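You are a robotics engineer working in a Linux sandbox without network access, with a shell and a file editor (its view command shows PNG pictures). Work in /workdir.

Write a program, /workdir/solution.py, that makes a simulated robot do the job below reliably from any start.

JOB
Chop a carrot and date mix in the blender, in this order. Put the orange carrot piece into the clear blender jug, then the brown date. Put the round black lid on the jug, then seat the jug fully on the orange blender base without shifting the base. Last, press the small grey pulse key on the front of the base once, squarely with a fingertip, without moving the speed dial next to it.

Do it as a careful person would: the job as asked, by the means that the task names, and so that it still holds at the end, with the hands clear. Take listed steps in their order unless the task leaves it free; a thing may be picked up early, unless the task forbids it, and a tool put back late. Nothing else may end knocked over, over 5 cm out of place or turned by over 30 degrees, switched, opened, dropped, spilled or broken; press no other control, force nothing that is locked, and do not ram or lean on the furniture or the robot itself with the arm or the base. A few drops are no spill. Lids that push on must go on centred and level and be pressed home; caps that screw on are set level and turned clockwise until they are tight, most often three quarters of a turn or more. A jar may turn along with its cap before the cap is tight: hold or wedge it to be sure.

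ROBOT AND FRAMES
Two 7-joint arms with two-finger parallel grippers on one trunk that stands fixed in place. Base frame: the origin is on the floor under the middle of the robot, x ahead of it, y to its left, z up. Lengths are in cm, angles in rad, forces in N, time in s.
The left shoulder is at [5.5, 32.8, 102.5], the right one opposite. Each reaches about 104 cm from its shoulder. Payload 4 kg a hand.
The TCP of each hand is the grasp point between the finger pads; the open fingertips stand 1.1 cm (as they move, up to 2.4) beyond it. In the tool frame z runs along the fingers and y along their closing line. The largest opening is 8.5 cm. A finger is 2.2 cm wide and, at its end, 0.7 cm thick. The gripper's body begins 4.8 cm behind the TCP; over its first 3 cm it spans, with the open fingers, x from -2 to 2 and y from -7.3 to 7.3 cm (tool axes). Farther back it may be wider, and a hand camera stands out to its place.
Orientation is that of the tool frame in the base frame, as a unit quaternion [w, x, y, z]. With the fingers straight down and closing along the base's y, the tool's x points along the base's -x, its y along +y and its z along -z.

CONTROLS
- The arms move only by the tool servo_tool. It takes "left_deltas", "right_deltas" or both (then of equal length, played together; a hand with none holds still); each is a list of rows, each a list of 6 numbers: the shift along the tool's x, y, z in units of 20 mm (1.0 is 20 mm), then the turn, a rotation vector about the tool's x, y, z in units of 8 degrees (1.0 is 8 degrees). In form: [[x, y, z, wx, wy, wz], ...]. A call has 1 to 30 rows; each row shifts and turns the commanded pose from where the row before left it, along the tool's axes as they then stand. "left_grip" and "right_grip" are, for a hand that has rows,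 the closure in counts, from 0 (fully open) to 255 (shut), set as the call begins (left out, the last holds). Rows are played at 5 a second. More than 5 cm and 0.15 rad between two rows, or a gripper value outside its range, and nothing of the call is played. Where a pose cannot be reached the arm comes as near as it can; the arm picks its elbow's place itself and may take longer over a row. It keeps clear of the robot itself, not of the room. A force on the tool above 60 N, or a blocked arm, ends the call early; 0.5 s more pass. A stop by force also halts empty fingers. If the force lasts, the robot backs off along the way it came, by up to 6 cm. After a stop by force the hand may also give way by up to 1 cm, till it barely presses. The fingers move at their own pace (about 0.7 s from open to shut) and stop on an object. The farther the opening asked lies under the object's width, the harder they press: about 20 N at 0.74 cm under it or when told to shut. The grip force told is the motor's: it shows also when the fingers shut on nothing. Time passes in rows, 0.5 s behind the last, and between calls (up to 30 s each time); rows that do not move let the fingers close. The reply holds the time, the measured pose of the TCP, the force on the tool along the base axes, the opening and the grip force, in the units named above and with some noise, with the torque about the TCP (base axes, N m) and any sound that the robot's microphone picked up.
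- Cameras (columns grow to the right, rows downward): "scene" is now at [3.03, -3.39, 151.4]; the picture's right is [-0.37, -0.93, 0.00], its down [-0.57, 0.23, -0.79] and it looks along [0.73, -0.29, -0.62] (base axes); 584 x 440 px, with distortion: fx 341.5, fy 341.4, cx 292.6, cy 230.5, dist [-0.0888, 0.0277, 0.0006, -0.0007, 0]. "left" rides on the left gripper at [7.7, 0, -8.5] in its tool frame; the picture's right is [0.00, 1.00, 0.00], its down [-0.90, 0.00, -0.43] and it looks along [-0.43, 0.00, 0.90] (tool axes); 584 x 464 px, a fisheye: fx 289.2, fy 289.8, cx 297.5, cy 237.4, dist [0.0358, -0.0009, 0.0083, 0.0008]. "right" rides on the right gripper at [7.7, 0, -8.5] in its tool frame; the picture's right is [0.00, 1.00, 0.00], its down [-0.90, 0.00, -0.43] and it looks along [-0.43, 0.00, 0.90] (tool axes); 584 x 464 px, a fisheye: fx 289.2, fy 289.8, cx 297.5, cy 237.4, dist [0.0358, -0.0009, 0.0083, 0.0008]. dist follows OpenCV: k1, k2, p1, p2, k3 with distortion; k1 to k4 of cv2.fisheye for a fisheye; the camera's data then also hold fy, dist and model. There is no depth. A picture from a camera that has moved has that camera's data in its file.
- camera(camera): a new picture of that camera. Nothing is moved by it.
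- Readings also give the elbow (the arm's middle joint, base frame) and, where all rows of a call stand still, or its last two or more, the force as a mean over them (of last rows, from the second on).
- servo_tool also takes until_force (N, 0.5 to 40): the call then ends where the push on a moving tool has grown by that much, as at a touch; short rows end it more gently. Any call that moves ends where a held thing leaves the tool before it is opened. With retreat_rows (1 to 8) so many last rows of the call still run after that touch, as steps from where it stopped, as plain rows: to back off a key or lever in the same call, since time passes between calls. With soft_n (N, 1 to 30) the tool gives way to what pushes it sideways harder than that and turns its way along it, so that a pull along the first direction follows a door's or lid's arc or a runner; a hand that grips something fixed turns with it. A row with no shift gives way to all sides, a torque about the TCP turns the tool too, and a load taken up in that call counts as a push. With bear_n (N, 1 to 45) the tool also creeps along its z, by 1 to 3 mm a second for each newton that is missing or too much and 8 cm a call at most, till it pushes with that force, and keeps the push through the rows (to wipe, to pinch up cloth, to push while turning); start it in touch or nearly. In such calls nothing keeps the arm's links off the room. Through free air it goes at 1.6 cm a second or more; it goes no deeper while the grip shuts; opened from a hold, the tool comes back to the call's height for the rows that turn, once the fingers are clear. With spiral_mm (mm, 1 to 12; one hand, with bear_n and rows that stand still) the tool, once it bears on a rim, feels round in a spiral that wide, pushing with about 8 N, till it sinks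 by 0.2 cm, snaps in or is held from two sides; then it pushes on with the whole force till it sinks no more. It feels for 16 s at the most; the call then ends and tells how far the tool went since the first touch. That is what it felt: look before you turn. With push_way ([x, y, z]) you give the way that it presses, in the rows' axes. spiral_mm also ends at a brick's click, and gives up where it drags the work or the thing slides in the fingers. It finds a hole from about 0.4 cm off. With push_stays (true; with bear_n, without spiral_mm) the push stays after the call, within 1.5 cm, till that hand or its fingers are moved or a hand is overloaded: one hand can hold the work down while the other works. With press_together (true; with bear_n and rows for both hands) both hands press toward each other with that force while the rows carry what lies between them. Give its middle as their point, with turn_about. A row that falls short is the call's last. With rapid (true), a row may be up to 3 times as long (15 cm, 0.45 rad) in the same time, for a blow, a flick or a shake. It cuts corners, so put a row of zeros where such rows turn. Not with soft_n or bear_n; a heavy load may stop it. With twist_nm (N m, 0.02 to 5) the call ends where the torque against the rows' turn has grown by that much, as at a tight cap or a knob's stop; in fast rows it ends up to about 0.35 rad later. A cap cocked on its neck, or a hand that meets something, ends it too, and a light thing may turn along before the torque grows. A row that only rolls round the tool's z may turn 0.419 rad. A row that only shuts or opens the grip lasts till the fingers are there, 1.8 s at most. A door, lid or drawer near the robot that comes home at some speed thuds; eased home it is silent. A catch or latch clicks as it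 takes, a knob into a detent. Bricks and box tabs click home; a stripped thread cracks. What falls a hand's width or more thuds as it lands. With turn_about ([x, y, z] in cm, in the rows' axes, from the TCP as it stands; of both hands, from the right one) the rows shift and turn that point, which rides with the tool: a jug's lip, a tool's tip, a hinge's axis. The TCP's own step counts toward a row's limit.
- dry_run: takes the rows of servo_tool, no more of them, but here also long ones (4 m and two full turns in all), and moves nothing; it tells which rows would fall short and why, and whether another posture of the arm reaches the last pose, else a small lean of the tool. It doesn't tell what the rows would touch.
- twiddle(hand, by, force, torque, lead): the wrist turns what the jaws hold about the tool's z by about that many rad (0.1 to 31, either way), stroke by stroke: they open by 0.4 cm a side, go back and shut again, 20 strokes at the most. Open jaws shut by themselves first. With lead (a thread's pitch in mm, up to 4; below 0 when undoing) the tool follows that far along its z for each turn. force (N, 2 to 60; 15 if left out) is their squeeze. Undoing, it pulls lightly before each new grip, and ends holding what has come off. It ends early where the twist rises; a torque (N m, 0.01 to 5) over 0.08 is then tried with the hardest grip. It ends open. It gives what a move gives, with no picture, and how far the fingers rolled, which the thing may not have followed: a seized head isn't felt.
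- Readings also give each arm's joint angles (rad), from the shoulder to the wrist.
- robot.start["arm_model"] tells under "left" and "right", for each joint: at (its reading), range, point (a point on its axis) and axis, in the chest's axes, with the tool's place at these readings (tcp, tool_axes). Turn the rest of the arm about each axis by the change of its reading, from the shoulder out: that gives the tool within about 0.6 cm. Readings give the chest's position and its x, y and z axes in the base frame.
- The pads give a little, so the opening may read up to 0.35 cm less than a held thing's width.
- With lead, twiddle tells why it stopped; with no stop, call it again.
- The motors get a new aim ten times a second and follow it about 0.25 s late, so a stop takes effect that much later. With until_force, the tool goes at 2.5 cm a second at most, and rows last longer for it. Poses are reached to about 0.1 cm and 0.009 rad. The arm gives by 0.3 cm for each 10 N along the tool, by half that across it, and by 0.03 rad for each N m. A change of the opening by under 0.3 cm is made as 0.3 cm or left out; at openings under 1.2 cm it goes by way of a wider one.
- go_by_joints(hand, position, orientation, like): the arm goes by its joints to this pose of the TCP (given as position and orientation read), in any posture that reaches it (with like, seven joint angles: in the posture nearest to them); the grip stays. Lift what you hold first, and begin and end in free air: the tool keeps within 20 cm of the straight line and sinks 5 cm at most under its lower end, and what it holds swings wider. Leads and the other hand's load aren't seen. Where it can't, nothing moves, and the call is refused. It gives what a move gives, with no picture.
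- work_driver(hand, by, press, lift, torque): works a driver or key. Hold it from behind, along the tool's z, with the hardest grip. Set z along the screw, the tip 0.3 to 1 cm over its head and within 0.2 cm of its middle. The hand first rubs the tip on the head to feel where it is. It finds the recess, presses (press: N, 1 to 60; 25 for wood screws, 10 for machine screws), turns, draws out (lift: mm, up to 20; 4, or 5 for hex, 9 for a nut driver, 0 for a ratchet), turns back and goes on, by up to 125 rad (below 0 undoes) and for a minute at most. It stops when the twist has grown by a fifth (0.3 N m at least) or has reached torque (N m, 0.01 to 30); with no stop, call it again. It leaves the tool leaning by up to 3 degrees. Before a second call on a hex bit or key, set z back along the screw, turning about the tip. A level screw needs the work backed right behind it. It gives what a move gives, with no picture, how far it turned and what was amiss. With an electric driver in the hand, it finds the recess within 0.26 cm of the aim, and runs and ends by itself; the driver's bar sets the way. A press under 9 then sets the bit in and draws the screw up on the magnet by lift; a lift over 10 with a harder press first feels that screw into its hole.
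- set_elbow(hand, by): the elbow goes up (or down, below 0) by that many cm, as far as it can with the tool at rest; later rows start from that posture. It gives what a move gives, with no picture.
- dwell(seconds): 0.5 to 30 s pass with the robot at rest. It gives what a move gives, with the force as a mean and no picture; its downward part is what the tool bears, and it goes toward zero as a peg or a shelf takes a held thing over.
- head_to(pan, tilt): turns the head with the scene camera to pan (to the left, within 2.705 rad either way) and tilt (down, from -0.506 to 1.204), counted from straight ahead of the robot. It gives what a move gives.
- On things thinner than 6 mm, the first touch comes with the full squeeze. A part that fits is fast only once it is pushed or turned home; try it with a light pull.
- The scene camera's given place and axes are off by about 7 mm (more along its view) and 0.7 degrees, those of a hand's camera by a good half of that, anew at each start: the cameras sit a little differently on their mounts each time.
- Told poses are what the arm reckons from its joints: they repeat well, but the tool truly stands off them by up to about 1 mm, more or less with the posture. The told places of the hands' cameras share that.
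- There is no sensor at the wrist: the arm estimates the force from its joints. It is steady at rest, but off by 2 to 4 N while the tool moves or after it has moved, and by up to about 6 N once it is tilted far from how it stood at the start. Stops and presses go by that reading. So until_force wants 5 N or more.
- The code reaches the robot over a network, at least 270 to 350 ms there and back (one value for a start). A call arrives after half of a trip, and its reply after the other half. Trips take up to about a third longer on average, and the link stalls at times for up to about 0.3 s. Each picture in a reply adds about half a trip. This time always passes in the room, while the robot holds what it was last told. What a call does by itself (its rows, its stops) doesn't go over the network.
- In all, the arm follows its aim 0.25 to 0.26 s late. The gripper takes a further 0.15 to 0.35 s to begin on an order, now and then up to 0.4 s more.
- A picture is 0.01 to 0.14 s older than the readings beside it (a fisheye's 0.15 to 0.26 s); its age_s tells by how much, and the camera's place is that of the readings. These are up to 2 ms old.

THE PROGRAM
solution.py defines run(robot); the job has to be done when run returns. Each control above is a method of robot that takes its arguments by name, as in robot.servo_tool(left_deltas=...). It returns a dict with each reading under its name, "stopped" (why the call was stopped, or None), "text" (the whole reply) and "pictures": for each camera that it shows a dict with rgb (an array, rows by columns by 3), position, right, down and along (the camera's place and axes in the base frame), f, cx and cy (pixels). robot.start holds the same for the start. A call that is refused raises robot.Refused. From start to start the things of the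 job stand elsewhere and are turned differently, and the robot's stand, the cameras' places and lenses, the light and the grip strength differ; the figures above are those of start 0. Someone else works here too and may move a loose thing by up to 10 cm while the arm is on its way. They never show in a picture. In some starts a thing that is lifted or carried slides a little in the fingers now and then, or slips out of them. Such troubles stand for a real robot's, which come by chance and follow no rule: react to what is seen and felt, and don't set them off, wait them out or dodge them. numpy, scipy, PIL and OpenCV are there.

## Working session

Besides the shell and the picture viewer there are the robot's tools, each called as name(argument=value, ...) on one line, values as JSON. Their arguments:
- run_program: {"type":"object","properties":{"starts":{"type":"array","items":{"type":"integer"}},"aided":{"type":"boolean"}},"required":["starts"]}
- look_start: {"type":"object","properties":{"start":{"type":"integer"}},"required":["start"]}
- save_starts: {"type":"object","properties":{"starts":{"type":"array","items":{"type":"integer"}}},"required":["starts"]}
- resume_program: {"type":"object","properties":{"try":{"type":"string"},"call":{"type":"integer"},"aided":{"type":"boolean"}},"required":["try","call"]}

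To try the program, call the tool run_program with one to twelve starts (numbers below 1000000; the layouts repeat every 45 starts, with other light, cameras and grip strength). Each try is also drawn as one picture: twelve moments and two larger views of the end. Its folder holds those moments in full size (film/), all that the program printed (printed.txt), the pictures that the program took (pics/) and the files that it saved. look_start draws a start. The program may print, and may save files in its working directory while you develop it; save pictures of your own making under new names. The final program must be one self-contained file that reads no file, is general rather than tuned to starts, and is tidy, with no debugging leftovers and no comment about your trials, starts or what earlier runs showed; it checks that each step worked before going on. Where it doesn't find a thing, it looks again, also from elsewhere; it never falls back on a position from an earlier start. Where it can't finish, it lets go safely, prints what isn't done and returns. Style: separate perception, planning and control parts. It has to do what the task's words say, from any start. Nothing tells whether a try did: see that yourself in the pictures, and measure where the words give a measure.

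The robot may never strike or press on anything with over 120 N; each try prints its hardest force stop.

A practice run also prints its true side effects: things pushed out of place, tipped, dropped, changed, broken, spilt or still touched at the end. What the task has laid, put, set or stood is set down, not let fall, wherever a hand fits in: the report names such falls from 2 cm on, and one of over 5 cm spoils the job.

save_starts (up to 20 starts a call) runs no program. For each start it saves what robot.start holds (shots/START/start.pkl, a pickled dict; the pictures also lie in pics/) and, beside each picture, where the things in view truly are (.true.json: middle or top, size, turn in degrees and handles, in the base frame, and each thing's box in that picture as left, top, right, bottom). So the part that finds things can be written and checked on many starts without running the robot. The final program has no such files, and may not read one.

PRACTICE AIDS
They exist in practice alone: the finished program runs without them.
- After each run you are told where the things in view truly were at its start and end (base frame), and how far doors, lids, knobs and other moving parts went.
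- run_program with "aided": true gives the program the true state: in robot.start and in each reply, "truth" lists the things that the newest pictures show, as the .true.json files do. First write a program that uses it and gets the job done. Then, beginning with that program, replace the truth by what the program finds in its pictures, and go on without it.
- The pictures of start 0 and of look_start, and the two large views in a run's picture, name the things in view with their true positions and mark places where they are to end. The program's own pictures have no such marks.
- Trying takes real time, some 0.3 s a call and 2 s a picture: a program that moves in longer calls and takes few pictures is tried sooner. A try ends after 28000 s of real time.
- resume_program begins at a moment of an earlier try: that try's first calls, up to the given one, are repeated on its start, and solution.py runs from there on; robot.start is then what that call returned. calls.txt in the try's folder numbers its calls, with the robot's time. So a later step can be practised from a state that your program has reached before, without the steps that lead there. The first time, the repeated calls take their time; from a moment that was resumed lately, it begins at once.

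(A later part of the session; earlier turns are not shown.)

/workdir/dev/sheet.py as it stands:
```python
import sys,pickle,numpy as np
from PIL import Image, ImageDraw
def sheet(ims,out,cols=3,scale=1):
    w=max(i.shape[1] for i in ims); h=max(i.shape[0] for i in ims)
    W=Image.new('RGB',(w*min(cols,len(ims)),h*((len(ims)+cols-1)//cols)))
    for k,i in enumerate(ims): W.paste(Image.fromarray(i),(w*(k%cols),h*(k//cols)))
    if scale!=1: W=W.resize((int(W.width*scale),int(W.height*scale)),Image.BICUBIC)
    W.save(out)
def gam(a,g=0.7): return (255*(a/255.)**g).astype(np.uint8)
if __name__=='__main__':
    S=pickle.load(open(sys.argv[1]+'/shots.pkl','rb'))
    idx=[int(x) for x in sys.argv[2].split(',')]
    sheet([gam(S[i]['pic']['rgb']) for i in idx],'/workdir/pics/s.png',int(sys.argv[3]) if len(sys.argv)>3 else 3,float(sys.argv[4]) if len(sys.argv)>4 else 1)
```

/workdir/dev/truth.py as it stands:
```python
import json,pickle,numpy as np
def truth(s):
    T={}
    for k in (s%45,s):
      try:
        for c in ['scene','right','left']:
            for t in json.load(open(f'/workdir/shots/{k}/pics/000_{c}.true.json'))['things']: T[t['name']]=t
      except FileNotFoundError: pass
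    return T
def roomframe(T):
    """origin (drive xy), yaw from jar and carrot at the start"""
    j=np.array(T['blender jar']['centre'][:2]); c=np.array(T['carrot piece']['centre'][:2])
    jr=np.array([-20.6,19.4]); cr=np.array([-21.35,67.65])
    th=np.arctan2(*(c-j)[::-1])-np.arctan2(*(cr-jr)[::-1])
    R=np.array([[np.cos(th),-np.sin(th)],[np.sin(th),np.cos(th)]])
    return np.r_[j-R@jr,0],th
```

```bash
cd /workdir && cat src/a_head.py src/b1_view.py
```

```text
"""Carrot and date into the blender jug, lid on, jug onto the base, one pulse.

Lengths are in cm, angles in rad, forces in N, all in the robot's base frame unless said otherwise.
The parts are: geometry, perception, planning, control, and the steps of the job.
"""
from dataclasses import dataclass, field

import cv2
import numpy as np
from scipy import ndimage
from scipy.optimize import least_squares
from scipy.spatial.transform import Rotation

# ======================================================================================
# Geometry
# ======================================================================================

UP = np.array([0.0, 0.0, 1.0])
DEG = np.pi / 180


class Trouble(Exception):
    """A step has not worked."""


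def unit(v):
    v = np.asarray(v, float)
    return v / np.maximum(np.linalg.norm(v, axis=-1, keepdims=True), 1e-12)


def norm(v):
    return np.linalg.norm(v, axis=-1)


def wrap(angle):
    return (angle + np.pi) % (2 * np.pi) - np.pi


def heading(yaw):
    return np.stack([np.cos(yaw), np.sin(yaw), np.zeros_like(yaw, float)], -1)


def bearing(v):
    return np.arctan2(v[..., 1], v[..., 0])


def turn(rotvec):
    return Rotation.from_rotvec(rotvec).as_matrix()


def turn_vector(matrix):
    return Rotation.from_matrix(matrix).as_rotvec()


@dataclass(eq=False)
class Pose:
    """A frame: its origin p and its axes, the columns of R."""
    p: np.ndarray
    R: np.ndarray = field(default_factory=lambda: np.eye(3))

    @staticmethod
    def upright(p, yaw=0.0):
        return Pose(np.array(p, float), turn(UP * yaw))

    def __matmul__(self, other):
        return Pose(self.at(other.p), self.R @ other.R)

    def at(self, local):
        return np.asarray(local, float) @ self.R.T + self.p

    def local(self, points):
        return (np.asarray(points, float) - self.p) @ self.R

    def inverse(self):
        return Pose(-self.p @ self.R, self.R.T)

    def shifted(self, by):
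        return Pose(self.p + by, self.R)

    def back(self, distance):
        return self.shifted(-distance * self.R[:, 2])

    def angle_to(self, other):
        return norm(turn_vector(self.R.T @ other.R))

    def steps_to(self, other, step, turn_step):
        """Evenly spaced poses on the straight way to another pose, that one included."""
        spin = turn_vector(self.R.T @ other.R)
        count = int(np.ceil(max(norm(other.p - self.p) / step, norm(spin) / turn_step, 1e-6)))
        return [Pose(self.p + (other.p - self.p) * t, self.R @ turn(spin * t))
                for t in np.arange(1, count + 1) / count]

    @property
    def yaw(self):
        return bearing(self.R[:, 0])

    @property
    def tilt(self):
        return np.arccos(np.clip(self.R[2, 2], -1, 1))


def tool_pose(p, yaw, pitch, roll=0.0):
    """Fingers pointing to the heading yaw, pitch below level; at roll 0 the camera is on top."""
    z = np.cos(pitch) * heading(yaw) - np.sin(pitch) * UP
    x = np.sin(pitch) * heading(yaw) + np.cos(pitch) * UP
    return Pose(np.array(p, float), np.column_stack([x, np.cross(z, x), z]) @ turn(UP * roll))


# ======================================================================================
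# Perception: pictures and the matching of outlines
# ======================================================================================

GREY, ORANGE = 0, 1


def sample(image, pixels):
    """Values of an image at fractional pixels."""
    flat = pixels.reshape(-1, 2).astype(np.float32)
    grid = np.resize(flat, (len(flat) // 1000 + 1, 1000, 2))
    values = cv2.remap(image, grid, None, cv2.INTER_LINEAR)
    return values.reshape((-1,) + image.shape[2:])[:len(flat)].reshape(pixels.shape[:-1] + image.shape[2:])


def told_camera(picture):
    axes = np.column_stack([picture["right"], picture["down"], picture["along"]])
    return Pose(np.array(picture["position"], float), turn(turn_vector(axes)))


class View:
    """A picture with its lens and its camera's place; parts hidden by the given balls are left out."""

    def __init__(self, picture, camera, white=np.ones(3), blockers=np.empty((0, 4))):
        self.camera = camera
        self.eye = camera.p
        self.focal = np.array([picture["f"], picture.get("fy", picture["f"])])
        self.middle = np.array([picture["cx"], picture["cy"]])
        self.dist = np.array(picture.get("dist", np.zeros(5)), float)
        self.fisheye = picture.get("model") == "fisheye"
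        self.rgb = (picture["rgb"] / white).astype(np.float32)
        red, green, blue = cv2.split(self.rgb)
        self.channels = np.dstack([(red + green + blue) / 3, (red - blue) / 2])
        self.free = self.free_pixels(blockers)

    def project(self, points):
        local = self.camera.local(points)
        x, y, z = local[..., 0], local[..., 1], local[..., 2]
        radius, k = np.hypot(x, y) + 1e-9, self.dist
        if self.fisheye:
            t = np.arctan2(radius, z)
            s = t * t
            flat = local[..., :2] * (t * (1 + s * (k[0] + s * (k[1] + s * (k[2] + s * k[3])))) / radius)[..., None]
        else:
            z = np.maximum(z, 0.5 * radius)
            x, y, s = x / z, y / z, (radius / z) ** 2
            scale = 1 + s * (k[0] + s * (k[1] + s * k[4]))
            flat = np.stack([x * scale + 2 * k[2] * x * y + k[3] * (s + 2 * x * x),
                             y * scale + 2 * k[3] * x * y + k[2] * (s + 2 * y * y)], -1)
        return flat * self.focal + self.middle

    def rays(self, pixels):
        pixels = np.asarray(pixels, float)
        bent = ((pixels - self.middle) / self.focal).reshape(-1, 1, 2)
        undistort = cv2.fisheye.undistortPoints if self.fisheye else cv2.undistortPoints
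        flat = undistort(bent, np.eye(3), self.dist).reshape(pixels.shape)
        return unit(np.concatenate([flat, np.ones(pixels.shape[:-1] + (1,))], -1)) @ self.camera.R.T

    def on_level(self, pixels, height):
        rays = self.rays(pixels)
        return self.eye + rays * (height - self.eye[2]) / np.minimum(rays[..., 2:], -0.02)

    def free_pixels(self, blockers):
        rows, columns = self.rgb.shape[:2]
        rays = self.rays(np.dstack(np.meshgrid(np.arange(1.5, columns, 4), np.arange(1.5, rows, 4))))
        free = rays @ self.camera.R[:, 2] > np.cos(62 * DEG)
        for centre, radius in zip(blockers[:, :3] - self.eye, blockers[:, 3]):
            if norm(centre) > radius + 2:
                free &= rays @ centre < np.sqrt(centre @ centre - radius ** 2)
        free[[0, -1]] = free[:, [0, -1]] = False
        return cv2.resize(free.astype(np.float32), (columns, rows))

    def sees(self, points):
        return sample(self.free, self.project(points)) > 0.5


@dataclass(eq=False)
class Edges:
    """Points on a thing's edges, with the edges' directions and their lighter sides (zero if not known)."""
    points: np.ndarray
    along: np.ndarray
    lighter: np.ndarray
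    shown: np.ndarray = True
    channel: np.ndarray = GREY

    def __post_init__(self):
        shape = np.broadcast_shapes(self.points.shape[:-1], np.shape(self.shown))
        self.points, self.along, self.lighter = (np.broadcast_to(v, shape + (3,))
                                                 for v in (self.points, self.along, self.lighter))
        self.shown, self.channel = np.broadcast_to(self.shown, shape), np.broadcast_to(self.channel, shape)

    def __add__(self, other):
        axis = self.points.ndim - 2
        return Edges(*(np.concatenate(pair, axis) for pair in zip(vars(self).values(), vars(other).values())))

    def pictured(self, view, pose):
        """Pixels, normals toward the lighter side, and which of the points can be seen."""
        pixels = view.project(pose.at(self.points))
        normals = unit(view.project(pose.at(self.points + 0.02 * self.along)) - pixels)[..., ::-1] * [1, -1]
        side = ((view.project(pose.at(self.points + 0.02 * self.lighter)) - pixels) * normals).sum(-1, keepdims=True)
        return pixels, np.where(side < 0, -normals, normals), self.shown & (sample(view.free, pixels) > 0.5)


@dataclass(eq=False)
class Match:
    """A fitted pose, the share of the outline's visible points that lie on edges, and their number."""
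    pose: Pose
    support: float
    seen: int


def outline_scores(views, outline, poses, blur):
    """How well the pictures' edges run along an outline, for poses that each hold a list of places."""
    total, count = 0.0, 0.0
    for view in views:
        smooth = cv2.GaussianBlur(view.channels, (0, 0), blur)
        slopes = np.stack([cv2.Sobel(smooth, -1, 1, 0), cv2.Sobel(smooth, -1, 0, 1)], -1) / 8
        slopes = slopes / np.hypot(norm(slopes), 2.0 / blur)[..., None]
        slopes = slopes.reshape(slopes.shape[:2] + (4,)).astype(np.float32)
        sums, counts = [], []
        for pose in poses:
            pose = Pose(pose.p.reshape(-1, 1, 3), pose.R)
            edges = outline(pose.local(view.eye))
            pixels, normals, seen = edges.pictured(view, pose)
            both = sample(slopes, pixels)
            slope = np.where(edges.channel[..., None] == GREY, both[..., :2], both[..., 2:])
            across = (slope * normals).sum(-1)
            askew = np.abs(slope[..., 0] * normals[..., 1] - slope[..., 1] * normals[..., 0])
            agree = np.maximum(np.where(edges.lighter.any(-1), across, np.abs(across)) - askew, 0)
            sums.append((agree * seen).sum(-1))
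            counts.append(0.7 * seen.sum(-1) + 0.3 * edges.shown.sum(-1))
        total, count = total + np.array(sums), count + np.array(counts)
    return total / np.maximum(count, 1)


def nearest_edges(view, edges, pose, reach):
    """For each point of an outline, the sharpest edge within reach pixels across it."""
    pixels, normals, seen = edges.pictured(view, pose)
    steps = np.arange(-reach - 2, reach + 2.1, 0.5)
    line = pixels[:, None] + steps[:, None] * normals[:, None]
    sideways = (normals[:, ::-1] * [1, -1])[:, None]
    both = np.mean([sample(view.channels, line + k * sideways) for k in (-2, -1, 0, 1, 2)], 0)
    profile = np.where(edges.channel[:, None] == GREY, both[..., 0], both[..., 1])
    slope = 2 * ndimage.gaussian_filter1d(profile, 1.4, order=1, mode="nearest")
    slope = np.where(edges.lighter.any(-1)[:, None], slope, np.abs(slope))
    before, here, after, steps = slope[:, 3:-5], slope[:, 4:-4], slope[:, 5:-3], steps[4:-4]
    peaks = np.where((here >= before) & (here > after) & (here > 0.8), here, 0)
    best = np.arange(len(peaks)), np.argmax(np.sqrt(peaks) / (1 + (steps / reach) ** 2), 1)
    bend = np.maximum(2 * here[best] - before[best] - after[best], 1e-6)
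    offset = steps[best[1]] + 0.25 * np.clip((after[best] - before[best]) / bend, -1, 1)
    return pixels + offset[:, None] * normals, normals, np.minimum(peaks[best] / 3, 1) * seen, seen


def fit_outline(views, outline, guess, spread, reaches=(6, 4, 3, 2, 2)):
    """Move a pose till its outline lies on the pictures' edges; spread is the doubt in its shifts and turns."""
    spread = np.array(spread, float)
    loose = spread > 0

    def moved(x):
        change = np.zeros(6)
        change[loose] = x * spread[loose]
        return guess @ Pose(change[:3], turn(change[3:]))

    def misses(pose):
        return np.concatenate([((view.project(pose.at(edges.points)) - pixels) * normals).sum(-1)
                               for view, edges, (pixels, normals, _, _) in zip(views, outlines, found)])

    x = np.zeros(loose.sum())
    for reach in reaches:
        outlines = [outline(moved(x).local(view.eye)) for view in views]
        found = [nearest_edges(view, edges, moved(x), reach) for view, edges in zip(views, outlines)]
        weights, seen = (np.concatenate([hits[k] for hits in found]) for k in (2, 3))
        miss = misses(moved(x))
        slopes = np.column_stack([(misses(moved(x + 0.01 * axis)) - miss) / 0.01 for axis in np.eye(len(x))])
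        step = np.zeros(len(x))
        for scale in np.geomspace(reach / 2, max(reach / 6, 0.4), 8):
            trust = weights / (1 + ((miss + slopes @ step) / scale) ** 2) ** 2 / max(scale, 0.7) ** 2
            step = -np.linalg.solve(slopes.T * trust @ slopes + np.eye(len(x)), slopes.T * trust @ miss + x)
        x = x + step
    on_edge = (np.abs(misses(moved(x))) < 1.0) * weights
    return Match(moved(x), on_edge.sum() / max(seen.sum(), 1), seen.sum())


def straight_edges(lines, spacing, **more):
    """Edges along lines, each given by its two ends and its lighter side."""
    rows = [(start + t * (end - start), unit(end - start), lighter) for start, end, lighter in np.array(lines, float)
            for t in np.linspace(0, 1, int(norm(end - start) / spacing) + 2)]
    return Edges(*np.array(rows).transpose(1, 0, 2), **more)


def mirrored(lines):
    return np.concatenate([lines, np.multiply(lines, [1, -1, 1])])


def best_apart(scores, places, distance, count):
    """The numbers of the best scores whose places lie at least that distance apart."""
    scores, chosen = scores.copy(), []
    while len(chosen) < count and scores.max() > 0:
        chosen.append(np.argmax(scores))
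        scores[norm(places - places[chosen[-1]]) < distance] = 0
    return chosen
```

```bash
cd /workdir && cat src/b2_shapes.py src/b3_find.py
```

```text
# ======================================================================================
# Perception: the shapes of the things
# ======================================================================================

OPEN_GRIPPER = straight_edges(mirrored([
    [(-1.04, 4.26, 0.48), (-1.05, 4.26, -2.33), (0, -1, 0)], [(0.64, 4.26, 1.09), (-0.80, 4.26, 1.07), (0, -1, 1)],
    [(1.14, 4.45, 0.71), (1.14, 4.84, 0.75), (0, 0, 1)], [(1.26, 7.29, -4.76), (1.25, 7.02, -6.86), (0, 1, 0)],
    [(0.88, 3.15, -4.63), (0.87, 2.33, -5.59), (0, -1, 1)], [(1.75, 3.82, -5.73), (1.74, 2.88, -6.82), (0, 1, -1)],
    [(1.08, 0.76, -4.88), (1.08, 1.51, -4.87), (0, 0, 1)], [(1.09, 0.14, -5.05), (1.09, 0.63, -4.91), (0, 0, 1)],
    [(0.87, 1.76, -5.07), (0.87, 2.17, -5.34), (0, 1, 1)], [(0.76, 5.59, -0.13), (0.76, 5.59, -1.83), (0, 1, 0)]]), 0.2)

# Each thing's frame has its origin in the middle of its underside. Round parts are given by radius and heights.
# The jug's x points to its handle; the base's x points from its front to its back.
LID_DISC = (7.93, 1.2, 2.45)
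JUG_FOOT = (5.17, 0.0, 2.25)
JUG_WALL = ((4.97, 2.0), (7.47, 25.0))
JUG_HANDLE = ((7.6, 22.5), (9.2, 22.5), (10.3, 21.85), (10.6, 20.6), (10.6, 11.0), (9.8, 9.8), (6.8, 9.05))
HANDLE_RADIUS = 0.75
BASE_RING = (5.97, 6.34, 16.6, 18.1)
BASE_FOOT = (9.64, 9.73, 4.93)
# Each side of the control panel: where it meets the body (x, distance out) and its front edge (x, distance out).
PANEL_TOP = ((-8.45, 14.48), (-9.2, 14.55))
PANEL_BOTTOM = ((-9.4, -7.15), (-9.61, -7.2))
PANEL_SIDE = ((-9.19, 6.03), (-9.62, 5.85))
KEY_FACE = (-10.85, -4.0, 11.5)
KEY_RADIUS = 0.77
CARROT_HALF = np.array([2.75, 1.5, 1.45])
DATE_HALF = np.array([1.75, 0.88, 0.88])
LID_ON_JUG = Pose(UP * 23.8)
JUG_ON_BASE = Pose(UP * BASE_RING[2])

ROUND = heading(np.arange(48) * np.pi / 24)


def circle_edges(radius, height, lighter, **more):
    return Edges(ROUND * radius + UP * np.asarray(height)[..., None], np.cross(UP, ROUND), lighter, **more)


def facing(eye, radius):
    """How far the eye stands outside each point of an upright round wall."""
    return (eye * ROUND).sum(-1) - radius


def lid_outline(eye):
    radius, low, high = LID_DISC
    return circle_edges(radius, np.where((facing(eye, radius) > 0) == (eye[..., 2] > low), low, high), ROUND)


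def foot_outline(eye):
    radius, low, high = JUG_FOOT
    near = facing(eye, radius) > 0
    wide = facing(eye, radius) > 0.25 * eye[..., 2]
    return (circle_edges(radius, np.where(near, low, high), ROUND) + circle_edges(radius, high, UP, shown=wide))


def wall_outline(eye):
    (low_radius, low), (high_radius, high) = JUG_WALL
    share = np.tile(np.linspace(0.05, 0.9, 12), 2)[:, None]
    radius_at_eye = low_radius + (high_radius - low_radius) * (eye[..., 2] - low) / (high - low)
    cosine = radius_at_eye / np.maximum(norm(eye[..., :2]), 1e-6)
    out = heading(bearing(eye) + np.repeat([-1, 1], 12) * np.arccos(np.clip(cosine, -1, 1)))
    bottom, top = out * low_radius + UP * low, out * high_radius + UP * high
    return Edges(bottom + share * (top - bottom), unit(top - bottom), -out, cosine < 0.85)


def rim_outline(eye):
    radius, height = JUG_WALL[1]
    return circle_edges(radius, height, -ROUND, shown=facing(eye, radius) < 0)


def handle_outline(eye):
    corners = np.insert(JUG_HANDLE, 1, 0, axis=1)
    pieces = [(a + (k + 0.5) / count * (b - a), unit(b - a))
              for a, b, count in zip(corners, corners[1:], (2, 2, 2, 12, 2, 4)) for k in range(count)]
    middle, along = np.array(pieces * 2).transpose(1, 0, 2)
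    to_eye = eye - middle
    to_eye = to_eye - along * (to_eye * along).sum(-1, keepdims=True)
    out = np.cross(along, unit(to_eye)) * np.repeat([-1, 1], len(pieces))[:, None]
    return Edges(middle + HANDLE_RADIUS * out, along, -out, norm(to_eye) > 0.3 * norm(eye - middle))


def base_outline(eye):
    inner, outer, floor, top = BASE_RING
    front, side, height = BASE_FOOT
    toward = (unit(eye * [1, 1, 0]) * ROUND).sum(-1)
    floor_shows = 2 * inner * np.abs(toward) * (eye[..., 2] - top) > 2.5 * norm(eye[..., :2])
    edges = (circle_edges(outer, floor, ROUND, shown=(facing(eye, outer) > 3) & (eye[..., 2] > top))
             + circle_edges(inner, np.where(facing(eye, inner) > 0, top, floor), -ROUND, shown=floor_shows)
             + straight_edges([[(-front, -5.5, height), (-front, 5.5, height), UP]], 0.8, shown=eye[..., 0] < -14))
    for sign in (-1, 1):
        edges += straight_edges([[(-5.5, sign * side, height), (5.5, sign * side, height), UP]], 1.0,
                                shown=sign * eye[..., 1] > side + 5)
    left = np.array([0, 1.0, 0])
    for out, ends, rims in ((UP, (-4.8 * left, 4.8 * left), PANEL_TOP), (-UP, (-4.8 * left, 4.8 * left), PANEL_BOTTOM),
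                            (left, (7.8 * UP, 13.2 * UP), PANEL_SIDE), (-left, (7.8 * UP, 13.2 * UP), PANEL_SIDE)):
        for (x, distance), side_shows in zip(rims, (True, False)):
            edges += straight_edges([[end + distance * out + [x, 0, 0] for end in ends] + [out]], 0.6,
                                    shown=((eye @ out > rims[0][1]) == side_shows) & (eye[..., 0] < -14))
    return Edges(edges.points, edges.along, edges.lighter, edges.shown, ORANGE)


def key_outline(eye):
    out = ROUND[::2, ::-1]
    return Edges(KEY_FACE + KEY_RADIUS * out, np.cross(out, [1, 0, 0]), -out, eye[..., 0] < KEY_FACE[0])


def date_outline(eye):
    sight = unit(eye / DATE_HALF)
    across = unit(np.cross(sight, [1, 0, 0]))
    out = ROUND[::2, :1] * across + ROUND[::2, 1:2] * np.cross(sight, across)
    return Edges((out + UP) * DATE_HALF, np.cross(sight, out) * DATE_HALF, out / DATE_HALF)


def top_outline(eye):
    """The lid as it sits on the jug."""
    lid = lid_outline(LID_ON_JUG.local(eye))
    return Edges(LID_ON_JUG.at(lid.points), lid.along, lid.lighter)


def joined(*outlines):
    return lambda eye: sum((outline(eye) for outline in outlines[1:]), outlines[0](eye))


# ======================================================================================
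# Perception: finding the things
# ======================================================================================

def find_mount_error(views, mount):
    """How a hand camera truly sits against its told place, from the open fingers in its pictures."""
    fingers = Edges(OPEN_GRIPPER.points - mount.p, OPEN_GRIPPER.along, OPEN_GRIPPER.lighter)
    steps = np.arange(-1, 1.01, 0.14)
    places = mount.p + np.stack(np.meshgrid(steps, steps, 1.5 * steps), -1).reshape(-1, 3)
    scores = outline_scores(views, lambda eye: fingers, [Pose(places)], 2.5)[0]
    matches = [fit_outline(views, lambda eye: fingers, Pose(places[i]), [0.3] * 3 + [0.005] * 3, (7, 5, 3, 2, 2))
               for i in best_apart(scores, places, 0.35, 4)]
    best = max(matches, key=lambda match: match.support)
    return Match(mount.inverse() @ Pose(mount.p) @ best.pose.inverse() @ mount, best.support, best.seen)


def white_of(picture):
    """The colour in which a camera shows grey things."""
    pixels = picture["rgb"][::3, ::3].reshape(-1, 3).astype(float)
    pixels = pixels[pixels.mean(1) >= min(30, np.median(pixels.mean(1)))] + 1
    return np.median(pixels / pixels.mean(1, keepdims=True), 0)


def is_orange(rgb):
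    red, green, blue = np.moveaxis(rgb, -1, 0)
    return (red > 1.75 * blue) & (red > 1.28 * green) & (green > 1.18 * blue) & (red > 45)


@dataclass(eq=False)
class Patch:
    """A level square to search, kept to the inside of a box if one is given."""
    centre: np.ndarray
    radius: float
    bounds: object = None

    def grid(self, step):
        steps = np.arange(-self.radius, self.radius + step / 2, step)
        return self.centre + np.dstack([*np.meshgrid(steps, steps), np.zeros((len(steps), len(steps)))])

    def holds(self, points):
        return np.ones(points.shape[:-1], bool) if self.bounds is None else self.bounds.distance(points) <= 0

    def places(self, step):
        points = self.grid(step).reshape(-1, 3)
        return points[self.holds(points)]


def likely_poses(view, outline, patch, yaws, count, step=0.8):
    """The upright poses on a patch at which an outline matches a picture best."""
    places = patch.places(step)
    if not len(places):
        return []
    blur = np.clip(0.45 * step * view.focal[0] / norm(patch.centre - view.eye), 1.2, 5)
    scores = outline_scores([view], outline, [Pose.upright(places, yaw) for yaw in yaws], blur)
    return [Pose.upright(places[i], yaws[np.argmax(scores[:, i])]) for i in best_apart(scores.max(0), places, 2.0, count)]


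def best_match(matches, support, seen):
    return max((match for match in matches if match.support >= support and match.seen >= seen),
               key=lambda match: match.support, default=None)


def find_base(view, level):
    """The blender's base, among the large orange areas of a picture."""
    orange = (is_orange(cv2.GaussianBlur(view.rgb, (0, 0), 1.0)) & (view.free > 0.5)).astype(np.uint8)
    _, _, stats, middles = cv2.connectedComponentsWithStats(cv2.morphologyEx(orange, cv2.MORPH_CLOSE, np.ones((15, 15))))
    matches = []
    for i in 1 + np.argsort(-stats[1:, 4])[:2]:
        spot = view.on_level(middles[i], level + 11)
        if stats[i, 4] * (norm(spot - view.eye) / view.focal[0]) ** 2 < 35:
            continue
        away = bearing(spot - view.eye)
        patch = Patch(spot + 4 * heading(away) - 11 * UP, 11)
        for guess in likely_poses(view, base_outline, patch, away + np.arange(-70, 71, 14) * DEG, 3, 1.0):
            matches.append(refit_base(view, guess))
    return best_match(matches, 0.5, 70)


def refit_base(view, guess):
    return fit_outline([view], base_outline, guess, (1.5, 1.5, 0.5, 0, 0, 0.15), (8, 5, 3, 2, 2))


def find_jug(view, patch, lidded, yaw=None):
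    """The jug, standing upright; where its handle is not seen it keeps the given yaw."""
    body = joined(foot_outline, wall_outline, top_outline if lidded else rim_outline)
    matches = [fit_outline([view], body, guess, (1, 1, 0.3, 0, 0, 0), (10, 6, 4, 3, 2, 2))
               for guess in likely_poses(view, body, patch, [0.0], 3)]
    match = best_match(matches, 0.4, 50)
    if match is None:
        return None
    yaws = np.arange(0, 360, 3) * DEG
    blur = np.clip(0.25 * view.focal[0] / norm(match.pose.p + 16 * UP - view.eye), 1.2, 5)
    scores = outline_scores([view], handle_outline, [Pose.upright(match.pose.p, turned) for turned in yaws], blur)[:, 0]
    if scores.max() > 0.4:
        guess = Pose.upright(match.pose.p, yaws[np.argmax(scores)])
        return fit_outline([view], joined(body, handle_outline), guess, (0.5, 0.5, 0.2, 0, 0, 0.06))
    return None if yaw is None else Match(Pose.upright(match.pose.p, yaw), match.support, match.seen)


def find_lid(view, patch):
    """The lid, lying with its knob up."""
    matches = [fit_outline([view], lid_outline, guess, (1, 1, 0.15, 0, 0, 0), (10, 6, 4, 3, 2, 2))
               for guess in likely_poses(view, lid_outline, patch, [0.0], 3)]
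    return best_match([match for match in matches if is_black_disc(view, match.pose)], 0.5, 20)


def is_black_disc(view, lid):
    shades = []
    for radii in ((2, 4, 5.5, 7), (9.5, 11)):
        points = lid.at(np.vstack([ROUND * radius + 2 * UP for radius in radii]))
        shades.append(sample(view.channels, view.project(points))[view.sees(points), GREY])
    return min(map(len, shades)) > 20 and np.percentile(shades[0], 80) < 0.72 * np.median(shades[1])


def top_view(view, patch, height, step):
    """A patch as seen from above at some height: its points, their colours and which of them are seen."""
    points = patch.grid(step) + UP * height
    return points, sample(cv2.GaussianBlur(view.rgb, (0, 0), 0.8), view.project(points)), view.sees(points)


def find_carrot(view, patch, step=0.15):
    """The carrot piece: an orange spot of its size that is wholly in view."""
    points, colours, seen = top_view(view, patch, CARROT_HALF[2], step)
    labels, _ = ndimage.label(ndimage.binary_opening(is_orange(colours), iterations=3))
    matches = []
    for number, box in enumerate(ndimage.find_objects(labels), 1):
        inside = labels[box] == number
        middle = points[box][inside].mean(0)
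        slant = (middle - view.eye)[:2] / (view.eye - middle)[2]
        share = inside.sum() * step ** 2 / (4 * CARROT_HALF[0] * CARROT_HALF[1] * np.hypot(1, norm(slant)))
        if patch.holds(middle) and seen[box][inside].mean() > 0.8:
            _, axes = np.linalg.eigh(np.cov(points[box][inside][:, :2].T) - np.outer(slant, slant) * CARROT_HALF[2] ** 2 / 3)
            pose = Pose.upright(middle - UP * CARROT_HALF[2], bearing(axes[:, 1]))
            matches.append(Match(pose, min(share, 1 / share), inside.sum()))
    return best_match(matches, 0.4, 1)


def find_date(view, patch, step=0.2):
    """The date: a brown spot of its size that is much darker than all around it."""
    points, colours, seen = top_view(view, patch, DATE_HALF[2], step)
    red, green, blue = cv2.split(cv2.GaussianBlur(colours, (0, 0), 0.4 / step) + 1)
    shade = green + blue
    shifts = np.round(ROUND[::3, :2] * 2.6 / step).astype(int)
    around = np.sort([np.roll(shade, shift, (0, 1)) for shift in shifts], 0)[2:6].mean(0)
    darkness = (1 - shade / around) * np.clip((2 * red / shade - 1.08) / 0.12, 0, 1) * seen * patch.holds(points)
    darkness, points = darkness.ravel(), points.reshape(-1, 3) - UP * DATE_HALF[2]
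    matches = []
    for i in best_apart(np.where(darkness > 0.25, darkness, 0), points, 3.0, 3):
        for guess in likely_poses(view, date_outline, Patch(points[i], 0.6), np.arange(0, 180, 15) * DEG, 1, step):
            match = fit_outline([view], date_outline, guess, (0.3, 0.3, 0, 0, 0, 0.3), (3, 2, 2))
            matches.append(Match(match.pose, darkness[i] * (0.5 + 0.5 * match.support), match.seen))
    return best_match(matches, 0.25, 18)
```

```bash
cd /workdir && cat src/c_plan.py; cat dev/room0.py; cat dev/lib.py
```

```text
# ======================================================================================
# Planning
# ======================================================================================

class Chain:
    """Kinematics of one arm, for many postures at once."""

    def __init__(self, start, side):
        model = start["arm_model"][side]
        chest = Pose(np.array(start["chest position"]), np.array(start["chest axes"]).T)
        self.at = np.array(model["at"])
        self.low, self.high = np.array(model["range"]).T
        self.points = chest.at(model["point"])
        self.axes = unit(np.array(model["axis"]) @ chest.R.T)
        self.tool = chest @ Pose(np.array(model["tcp"]), turn(turn_vector(np.array(model["tool_axes"]).T)))
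        self.skew = np.array([np.cross(np.eye(3), axis) for axis in self.axes])
        self.shoulder = self.points[1]

    def forward(self, q):
        """TCP, tool axes, joint places and joint axes of each posture."""
        change = (np.atleast_2d(q) - self.at)[:, :, None, None]
        turns = np.eye(3) + np.sin(change) * self.skew + (1 - np.cos(change)) * (self.skew @ self.skew)
        R, shift = np.tile(np.eye(3), (len(change), 1, 1)), 0.0
        points, axes = [], []
        for j in range(7):
            points.append(R @ self.points[j] + shift)
            axes.append(R @ self.axes[j])
            R = R @ turns[:, j]
            shift = points[j] - R @ self.points[j]
        return R @ self.tool.p + shift, R @ self.tool.R, np.stack(points, 1), np.stack(axes, 1)

    def pose(self, q):
        tcp, R, _, _ = self.forward(q)
        return Pose(tcp[0], R[0])

    def reach(self, q, p, R, rounds):
        """Bring postures to tool poses by the least joint motion, as the robot's servo does."""
        for _ in range(rounds):
            tcp, tool, points, axes = self.forward(q)
            twist = 0.5 * np.cross(tool, R, axis=-2).sum(-1)
            cosine = 0.5 * ((tool * R).sum((-1, -2)) - 1)
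            error = np.hstack([(p - tcp) / 30, unit(twist) * np.arctan2(norm(twist), cosine)[:, None]])
            Jt = np.concatenate([np.cross(axes, tcp[:, None] - points) / 30, axes], 2)
            step = (Jt @ np.linalg.solve(Jt.transpose(0, 2, 1) @ Jt + 0.002 * np.eye(6), error[..., None]))[..., 0]
            step /= np.maximum(1, 2 * np.abs(step).max(1, keepdims=True))
            q = np.clip(q + step, self.low + 0.03, self.high - 0.03)
        return q, norm(error) < 0.006

    def slack(self, q):
        """How far each posture is from a joint's end or from a straight elbow."""
        return np.minimum(np.minimum(q - self.low, self.high - q).min(-1), q[..., 3] - 0.2)


@dataclass(eq=False)
class Column:
    """An upright round obstacle, from the floor up unless a bottom is given."""
    centre: np.ndarray
    radius: float
    top: float
    bottom: float = 0.0

    def distance(self, points):
        out = np.hypot(points[..., 0] - self.centre[0], points[..., 1] - self.centre[1]) - self.radius
        over = np.maximum(points[..., 2] - self.top, self.bottom - points[..., 2])
        return np.hypot(np.maximum(out, 0), np.maximum(over, 0)) + np.minimum(np.maximum(out, over), 0)


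@dataclass(eq=False)
class Box:
    """An obstacle between two corners in a frame."""
    frame: Pose
    low: tuple
    high: tuple

    def distance(self, points):
        local = self.frame.local(points)
        out = np.maximum(self.low - local, local - self.high)
        return norm(np.maximum(out, 0)) + np.minimum(out.max(-1), 0)


@dataclass(eq=False)
class Rod:
    """An obstacle around a line between two points."""
    a: np.ndarray
    b: np.ndarray
    radius: float

    def distance(self, points):
        along = self.b - self.a
        t = np.clip((points - self.a) @ along / (along @ along), 0, 1)
        return norm(points - self.a - t[..., None] * along) - self.radius


def hand_balls(opening):
    """Balls (x, y, z, radius in the tool frame) that cover the fingers, gripper, camera and wrist."""
    half = opening / 2
    tip = fingertip(opening)
    side = [(0, half + 0.4, tip - 1.0, 1.1), (0, half + 0.6, tip - 2.8, 1.3), (0, half + 1.5, tip - 5.4, 1.9),
            (0, 3.7 + 0.45 * half, -6.0, 2.0), (0, 4.4 + 0.2 * half, -8.0, 2.1), (0, 1.8, -7.0, 2.3),
            (8.2, 0.9, -10.0, 2.1), (-4.0, 0.9, -10.2, 2.3), (6.2, 2.8, -15.8, 2.5)]
    middle = [(0, 0, z, 4.3) for z in (-12.5, -16.0, -19.5, -23.0, -27.0)] + [(5.5, 0, -11.5, 1.4), (6.2, 0, -15.8, 2.5)]
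    return np.array(side + [(x, -y, z, r) for x, y, z, r in side] + middle)


def fingertip(opening):
    """How far the fingertips stand beyond the TCP."""
    return 2.4 - 1.3 * (opening / 8.5) ** 2.3


@dataclass(eq=False)
class Option:
    """One way to do a step: tool poses that are passed in straight lines."""
    poses: list
    cost: float = 0.0
    load: np.ndarray = None
    posture: np.ndarray = None
    clearance: float = 0.0


class ArmPlanner:
    """Chooses postures and ways for one arm that keep clear of the obstacles."""
    LINKS = [(1, 3, t, 5.3) for t in (0.25, 0.4, 0.55, 0.7)] + [(1, 3, 0.85, 6.0), (1, 3, 1.0, 7.0), (3, 5, 0.2, 6.0)] \
        + [(3, 5, t, 5.0) for t in (0.4, 0.6, 0.8)] + [(3, 5, 1.0, 6.0)]
    ARM_MARGIN = 1.0

    def __init__(self, chain, obstacles, opening=8.5, load=None):
        self.chain = chain
        self.obstacles = obstacles
        self.hand = hand_balls(opening) if load is None else np.vstack([hand_balls(opening), load])
        self.mount = Column(chain.points[0], 6.0, chain.shoulder[2] + 6)
        self.random = np.random.default_rng(0)

    def gap(self, centres, radii):
        return np.min([(obstacle.distance(centres) - radii).min(-1) for obstacle in self.obstacles], 0)

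    def clearance(self, q, load=None):
        """The least distance of arm, hand and load from the obstacles, for each posture."""
        tcp, R, joints, _ = self.chain.forward(q)
        links = np.stack([joints[:, a] + t * (joints[:, b] - joints[:, a]) for a, b, t, _ in self.LINKS], 1)
        hand = self.hand[:, :3] @ R.transpose(0, 2, 1) + tcp[:, None]
        radii = np.r_[[link[3] + self.ARM_MARGIN for link in self.LINKS], self.hand[:, 3]]
        gap = np.minimum(self.gap(np.concatenate([links, hand], 1), radii),
                         (self.mount.distance(hand) - self.hand[:, 3]).min(-1))
        if load is not None:
            gap = np.minimum(gap, self.gap(load[..., :3] @ R.transpose(0, 2, 1) + tcp[:, None], load[..., 3]))
        return gap

    def rank(self, options, q_now, from_here=False, least=0.3, wanted=4.0):
        """The options that can be followed, best first, each with the posture to begin in."""
        chain = self.chain
        places = np.array([[pose.p for pose in option.poses] for option in options])
        axes = np.array([[pose.R for pose in option.poses] for option in options])
        loads = None if options[0].load is None else np.array([option.load for option in options])
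        if from_here:
            which, q = np.arange(len(options)), np.tile(q_now, (len(options), 1))
            least = min(least, self.clearance(q_now)[0] - 0.3)
        else:
            which, q = self.first_postures(places[:, 0], axes[:, 0], q_now)
        gap, slack, strain = np.full(len(q), np.inf), np.full(len(q), np.inf), np.zeros(len(q))
        first = q
        for p, R in self.sample_ways(places, axes):
            if not len(q):
                return []
            moved, reached = chain.reach(q, p[which], R[which], 4)
            jump = np.abs(moved - q).max(1)
            here = self.clearance(moved, None if loads is None else loads[which])
            gap, slack = np.minimum(gap, here), np.minimum(slack, chain.slack(moved))
            strain = strain + 0.1 * np.maximum(1 - here / wanted, 0) ** 2 + 2 * np.maximum(jump - 0.3, 0)
            keep = reached & (gap >= least) & (jump < 0.7)
            which, q, first, gap, slack, strain = (a[keep] for a in (which, moved, first, gap, slack, strain))
        cost = (np.array([option.cost for option in options])[which] + strain
                + 2 * np.maximum(1 - gap / wanted, 0) ** 2 + 2 * np.maximum(1 - slack / 0.35, 0) ** 2
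                + 0.1 * norm(first - q_now))
        order = np.argsort(cost)[:40]
        return [Option(options[which[i]].poses, cost[i], options[which[i]].load, first[i], gap[i]) for i in order]

    def first_postures(self, places, axes, q_now):
        """Many different postures for each tool pose, with the number of the pose that each reaches."""
        count = int(np.clip(4000 // len(places), 16, 150))
        which = np.repeat(np.arange(len(places)), count)
        seeds = self.random.uniform([-2.8, -1.3, -2.8, 0.5, -1.6, 0.0, -2.6], [2.8, 1.3, 2.8, 2.3, 1.6, 1.9, 2.6],
                                    (len(which), 7))
        near = self.random.random(len(which)) < 0.4
        seeds[near] = q_now + self.random.normal(0, 0.45, (near.sum(), 7))
        seeds[::count] = q_now
        seeds[1::8, 5] *= -1
        q, reached = self.chain.reach(seeds, places[which], axes[which], 24)
        return which[reached], q[reached]

    @staticmethod
    def sample_ways(places, axes):
        """Places and axes along the straight ways of all options, step by step."""
        yield places[:, 0], axes[:, 0]
        for k in range(places.shape[1] - 1):
            shift = places[:, k + 1] - places[:, k]
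            spin = turn_vector(axes[:, k].transpose(0, 2, 1) @ axes[:, k + 1])
            count = int(np.ceil(max(norm(shift).max() / 3.5, norm(spin).max() / 0.2, 1)))
            for t in np.arange(1, count + 1) / count:
                yield places[:, k] + t * shift, axes[:, k] @ turn(t * spin)

    def legs_clear(self, starts, ends, margin):
        """Whether straight joint moves keep the margin, or at least do not close in near tight ends."""
        starts, ends = np.broadcast_arrays(np.atleast_2d(starts), np.atleast_2d(ends))
        t = np.linspace(0, 1, int(np.clip(np.abs(ends - starts).max() / 0.07, 8, 50)))
        q = (starts[:, None] + t[:, None] * (ends - starts)[:, None]).reshape(-1, 7)
        gap = self.clearance(q).reshape(len(starts), -1)
        tcp = self.chain.forward(q)[0].reshape(len(starts), -1, 3)
        span = norm(ends - starts)[:, None]
        needed = np.minimum(margin, np.minimum(gap[:, :1] + 3 * span * t, gap[:, -1:] + 3 * span * (1 - t)) - 0.3)
        line = tcp[:, :1] + t[:, None] * (tcp[:, -1:] - tcp[:, :1])
        sag = np.minimum(tcp[:, 0, 2], tcp[:, -1, 2]) - tcp[..., 2].min(1)
        return (gap >= needed).all(1) & (norm(tcp - line).max(1) < 16) & (sag < 3.5)

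    def route(self, start, goal, margin=3.0):
        """Postures to pass by straight joint moves, ending with the goal, or None."""
        if self.legs_clear(start, goal, margin)[0]:
            return [goal]
        from_start, to_goal = np.empty((0, 7)), np.empty((0, 7))
        for spread in (0.25, 0.45, 0.7, 1.0):
            via = start + self.random.random((300, 1)) * (goal - start) + self.random.normal(0, spread, (300, 7))
            via = via[(self.chain.slack(via) > 0.1) & (self.clearance(via) > margin + 1)]
            via = via[np.argsort(norm(via - start) + norm(via - goal))][:120]
            if not len(via):
                continue
            out, on = self.legs_clear(start, via, margin), self.legs_clear(via, goal, margin)
            if (out & on).any():
                return [via[np.argmax(out & on)], goal]
            from_start, to_goal = np.vstack([from_start, via[out]]), np.vstack([to_goal, via[on]])
            length = norm(from_start - start)[:, None] + 1.5 * norm(from_start[:, None] - to_goal) + norm(to_goal - goal)
            if length.size:
                a, b = np.unravel_index(np.argsort(length, axis=None)[:200], length.shape)
                joined = self.legs_clear(from_start[a], to_goal[b], margin)
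                if joined.any():
                    return [from_start[a[np.argmax(joined)]], to_goal[b[np.argmax(joined)]], goal]
        return None


def arm_obstacles(chain, q):
    """An arm at rest, as obstacles for the other one."""
    joints, tool = chain.forward(q)[2][0], chain.pose(q)
    return [Column(joints[0], 7.0, joints[1][2] + 7), Rod(joints[1], joints[3], 7.5), Rod(joints[3], joints[5], 7.5),
            Rod(joints[5], tool.p, 7.0), Rod(tool.at([2, 0, -11]), tool.at([2, 0, -6]), 9.5)]


BODY = [Column(np.zeros(2), 9.0, 140.0), Column(np.zeros(2), 12.0, 165.0, 140.0),
        Box(Pose(np.zeros(3)), (-15, -45, 0), (20, 45, 77))]


def room_obs(F,jug=True,base=True,counter=True):
    C=lambda x,y,r,t,b=0: Column(F.at([x,y,0]),r,t,b)
    o=[Box(F,(20,-200,0),(90,300,300)),Box(F,(-300,-100,0),(90,-47,300)),Box(F,(-300,-60,0),(-38,13,88)),Box(F,(-15,18,153),(30,300,260)),
       Box(F,(-300,-60,153),(-55,-12,260)),C(-50.5,-17,9.2,120),C(-50.5,-17,4,128),C(-71.5,-6,12.8,124),C(-71.5,-6,5,134),C(-88.5,-.6,3.6,118),C(-7,-21,8,109.5),C(-22.5,-39,13,110),
       Box(F,(-9,21,0),(14,47,111)),C(1,30,5,121),C(0,58,8.5,103),C(-10,114,17,102)]
    if counter: o.append(Box(F,(-28,-60,0),(30,300,84.9)))
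    if jug: o+= [C(-19,21,8,113),C(-26,14,3,108)]
    if base: o.append(Box(F,(-9.5,-9.8,0),(9.8,9.8,103)))
    return o+BODY
import glob,pickle,json,sys,os
for _f in sorted(glob.glob('/workdir/src/*.py')): exec(compile(open(_f).read(),_f,'exec'))
from sheet import sheet,gam
from truth import truth,roomframe
np.set_printoptions(precision=2,suppress=True,linewidth=170)
def st(k): return pickle.load(open(f'/workdir/shots/{k}/start.pkl','rb'))
STARTS=list(range(45))+[45,47,71,90,116]
def tp(state,h):
    w,x,y,z=state[h+'_orientation']; return Pose(np.array(state[h+'_position'],float),Rotation.from_quat([x,y,z,w]).as_matrix())
def u8(v,g=.6): return gam(np.clip(v.rgb,0,255),g).copy()
def draw(v,items,k=2,crop=None,g=.6,size=None):
    """items: (outline,pose[,colour])"""
    P=[]
    for it in items:
        e=it[0](it[1].local(v.eye)); p,n,s=e.pictured(v,it[1]); P.append((p[s],it[2] if len(it)>2 else (0,255,0)))
    im=u8(v,g); o=np.zeros(2)
    if crop is not None:
        if np.isscalar(crop):
            a=np.vstack([p for p,_ in P]) if sum(len(p) for p,_ in P) else np.array([[0,0],[580,460]]); c=(a.min(0)+a.max(0))/2; r=(a.max(0)-a.min(0)).max()/2+crop; crop=(c[0]-r,c[1]-r,c[0]+r,c[1]+r)
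        o=np.array(crop[:2],float); wh=np.array(crop[2:])-o
    else: wh=np.array(im.shape[1::-1])
    if size: k=size/wh.max()
    im=cv2.warpAffine(im,np.array([[k,0,-k*o[0]],[0,k,-k*o[1]]],float),tuple(np.round(wh*k).astype(int)),flags=cv2.INTER_CUBIC)
    for p,c in P:
        for u in (p-o)*k: cv2.circle(im,(int(u[0]*16),int(u[1]*16)),16,c,-1,cv2.LINE_AA,4)
    return im
ERR0={'right':Pose(np.array([-.11,-.035,-.4]),turn(np.array([-.5,.1,-.33])/100)),'left':Pose(np.array([.46,.48,.28]),turn(np.array([-.38,.15,.46])/100)),'scene':Pose(np.zeros(3))}
def shots(r): return pickle.load(open(glob.glob(f'/workdir/runs/{r}_*')[0]+'/shots.pkl','rb'))
def view0(s): return View(s['pic'],told_camera(s['pic'])@ERR0[s['cam']])
def circ(r,h,n=60):
    a=np.arange(n)*2*np.pi/n; E=Edges(heading(a)*r+UP*h,heading(a+np.pi/2),heading(a)); return lambda eye:E
def TP_(T,name):
    t=T[name]; c=np.array(t['centre'] if 'centre' in t else t['top'],float); y=t['yaw']*DEG
    if name=='blender jar': y+=np.pi/2; return Pose.upright(c-2.3*heading(y)-UP*12.55,y)
    if name=='blender drive': return Pose.upright(c-UP*16.6,y+np.pi/2)
    return Pose.upright(c-UP*{'blender lid':2.6,'carrot piece':1.4,'date':.9}[name],y)
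```

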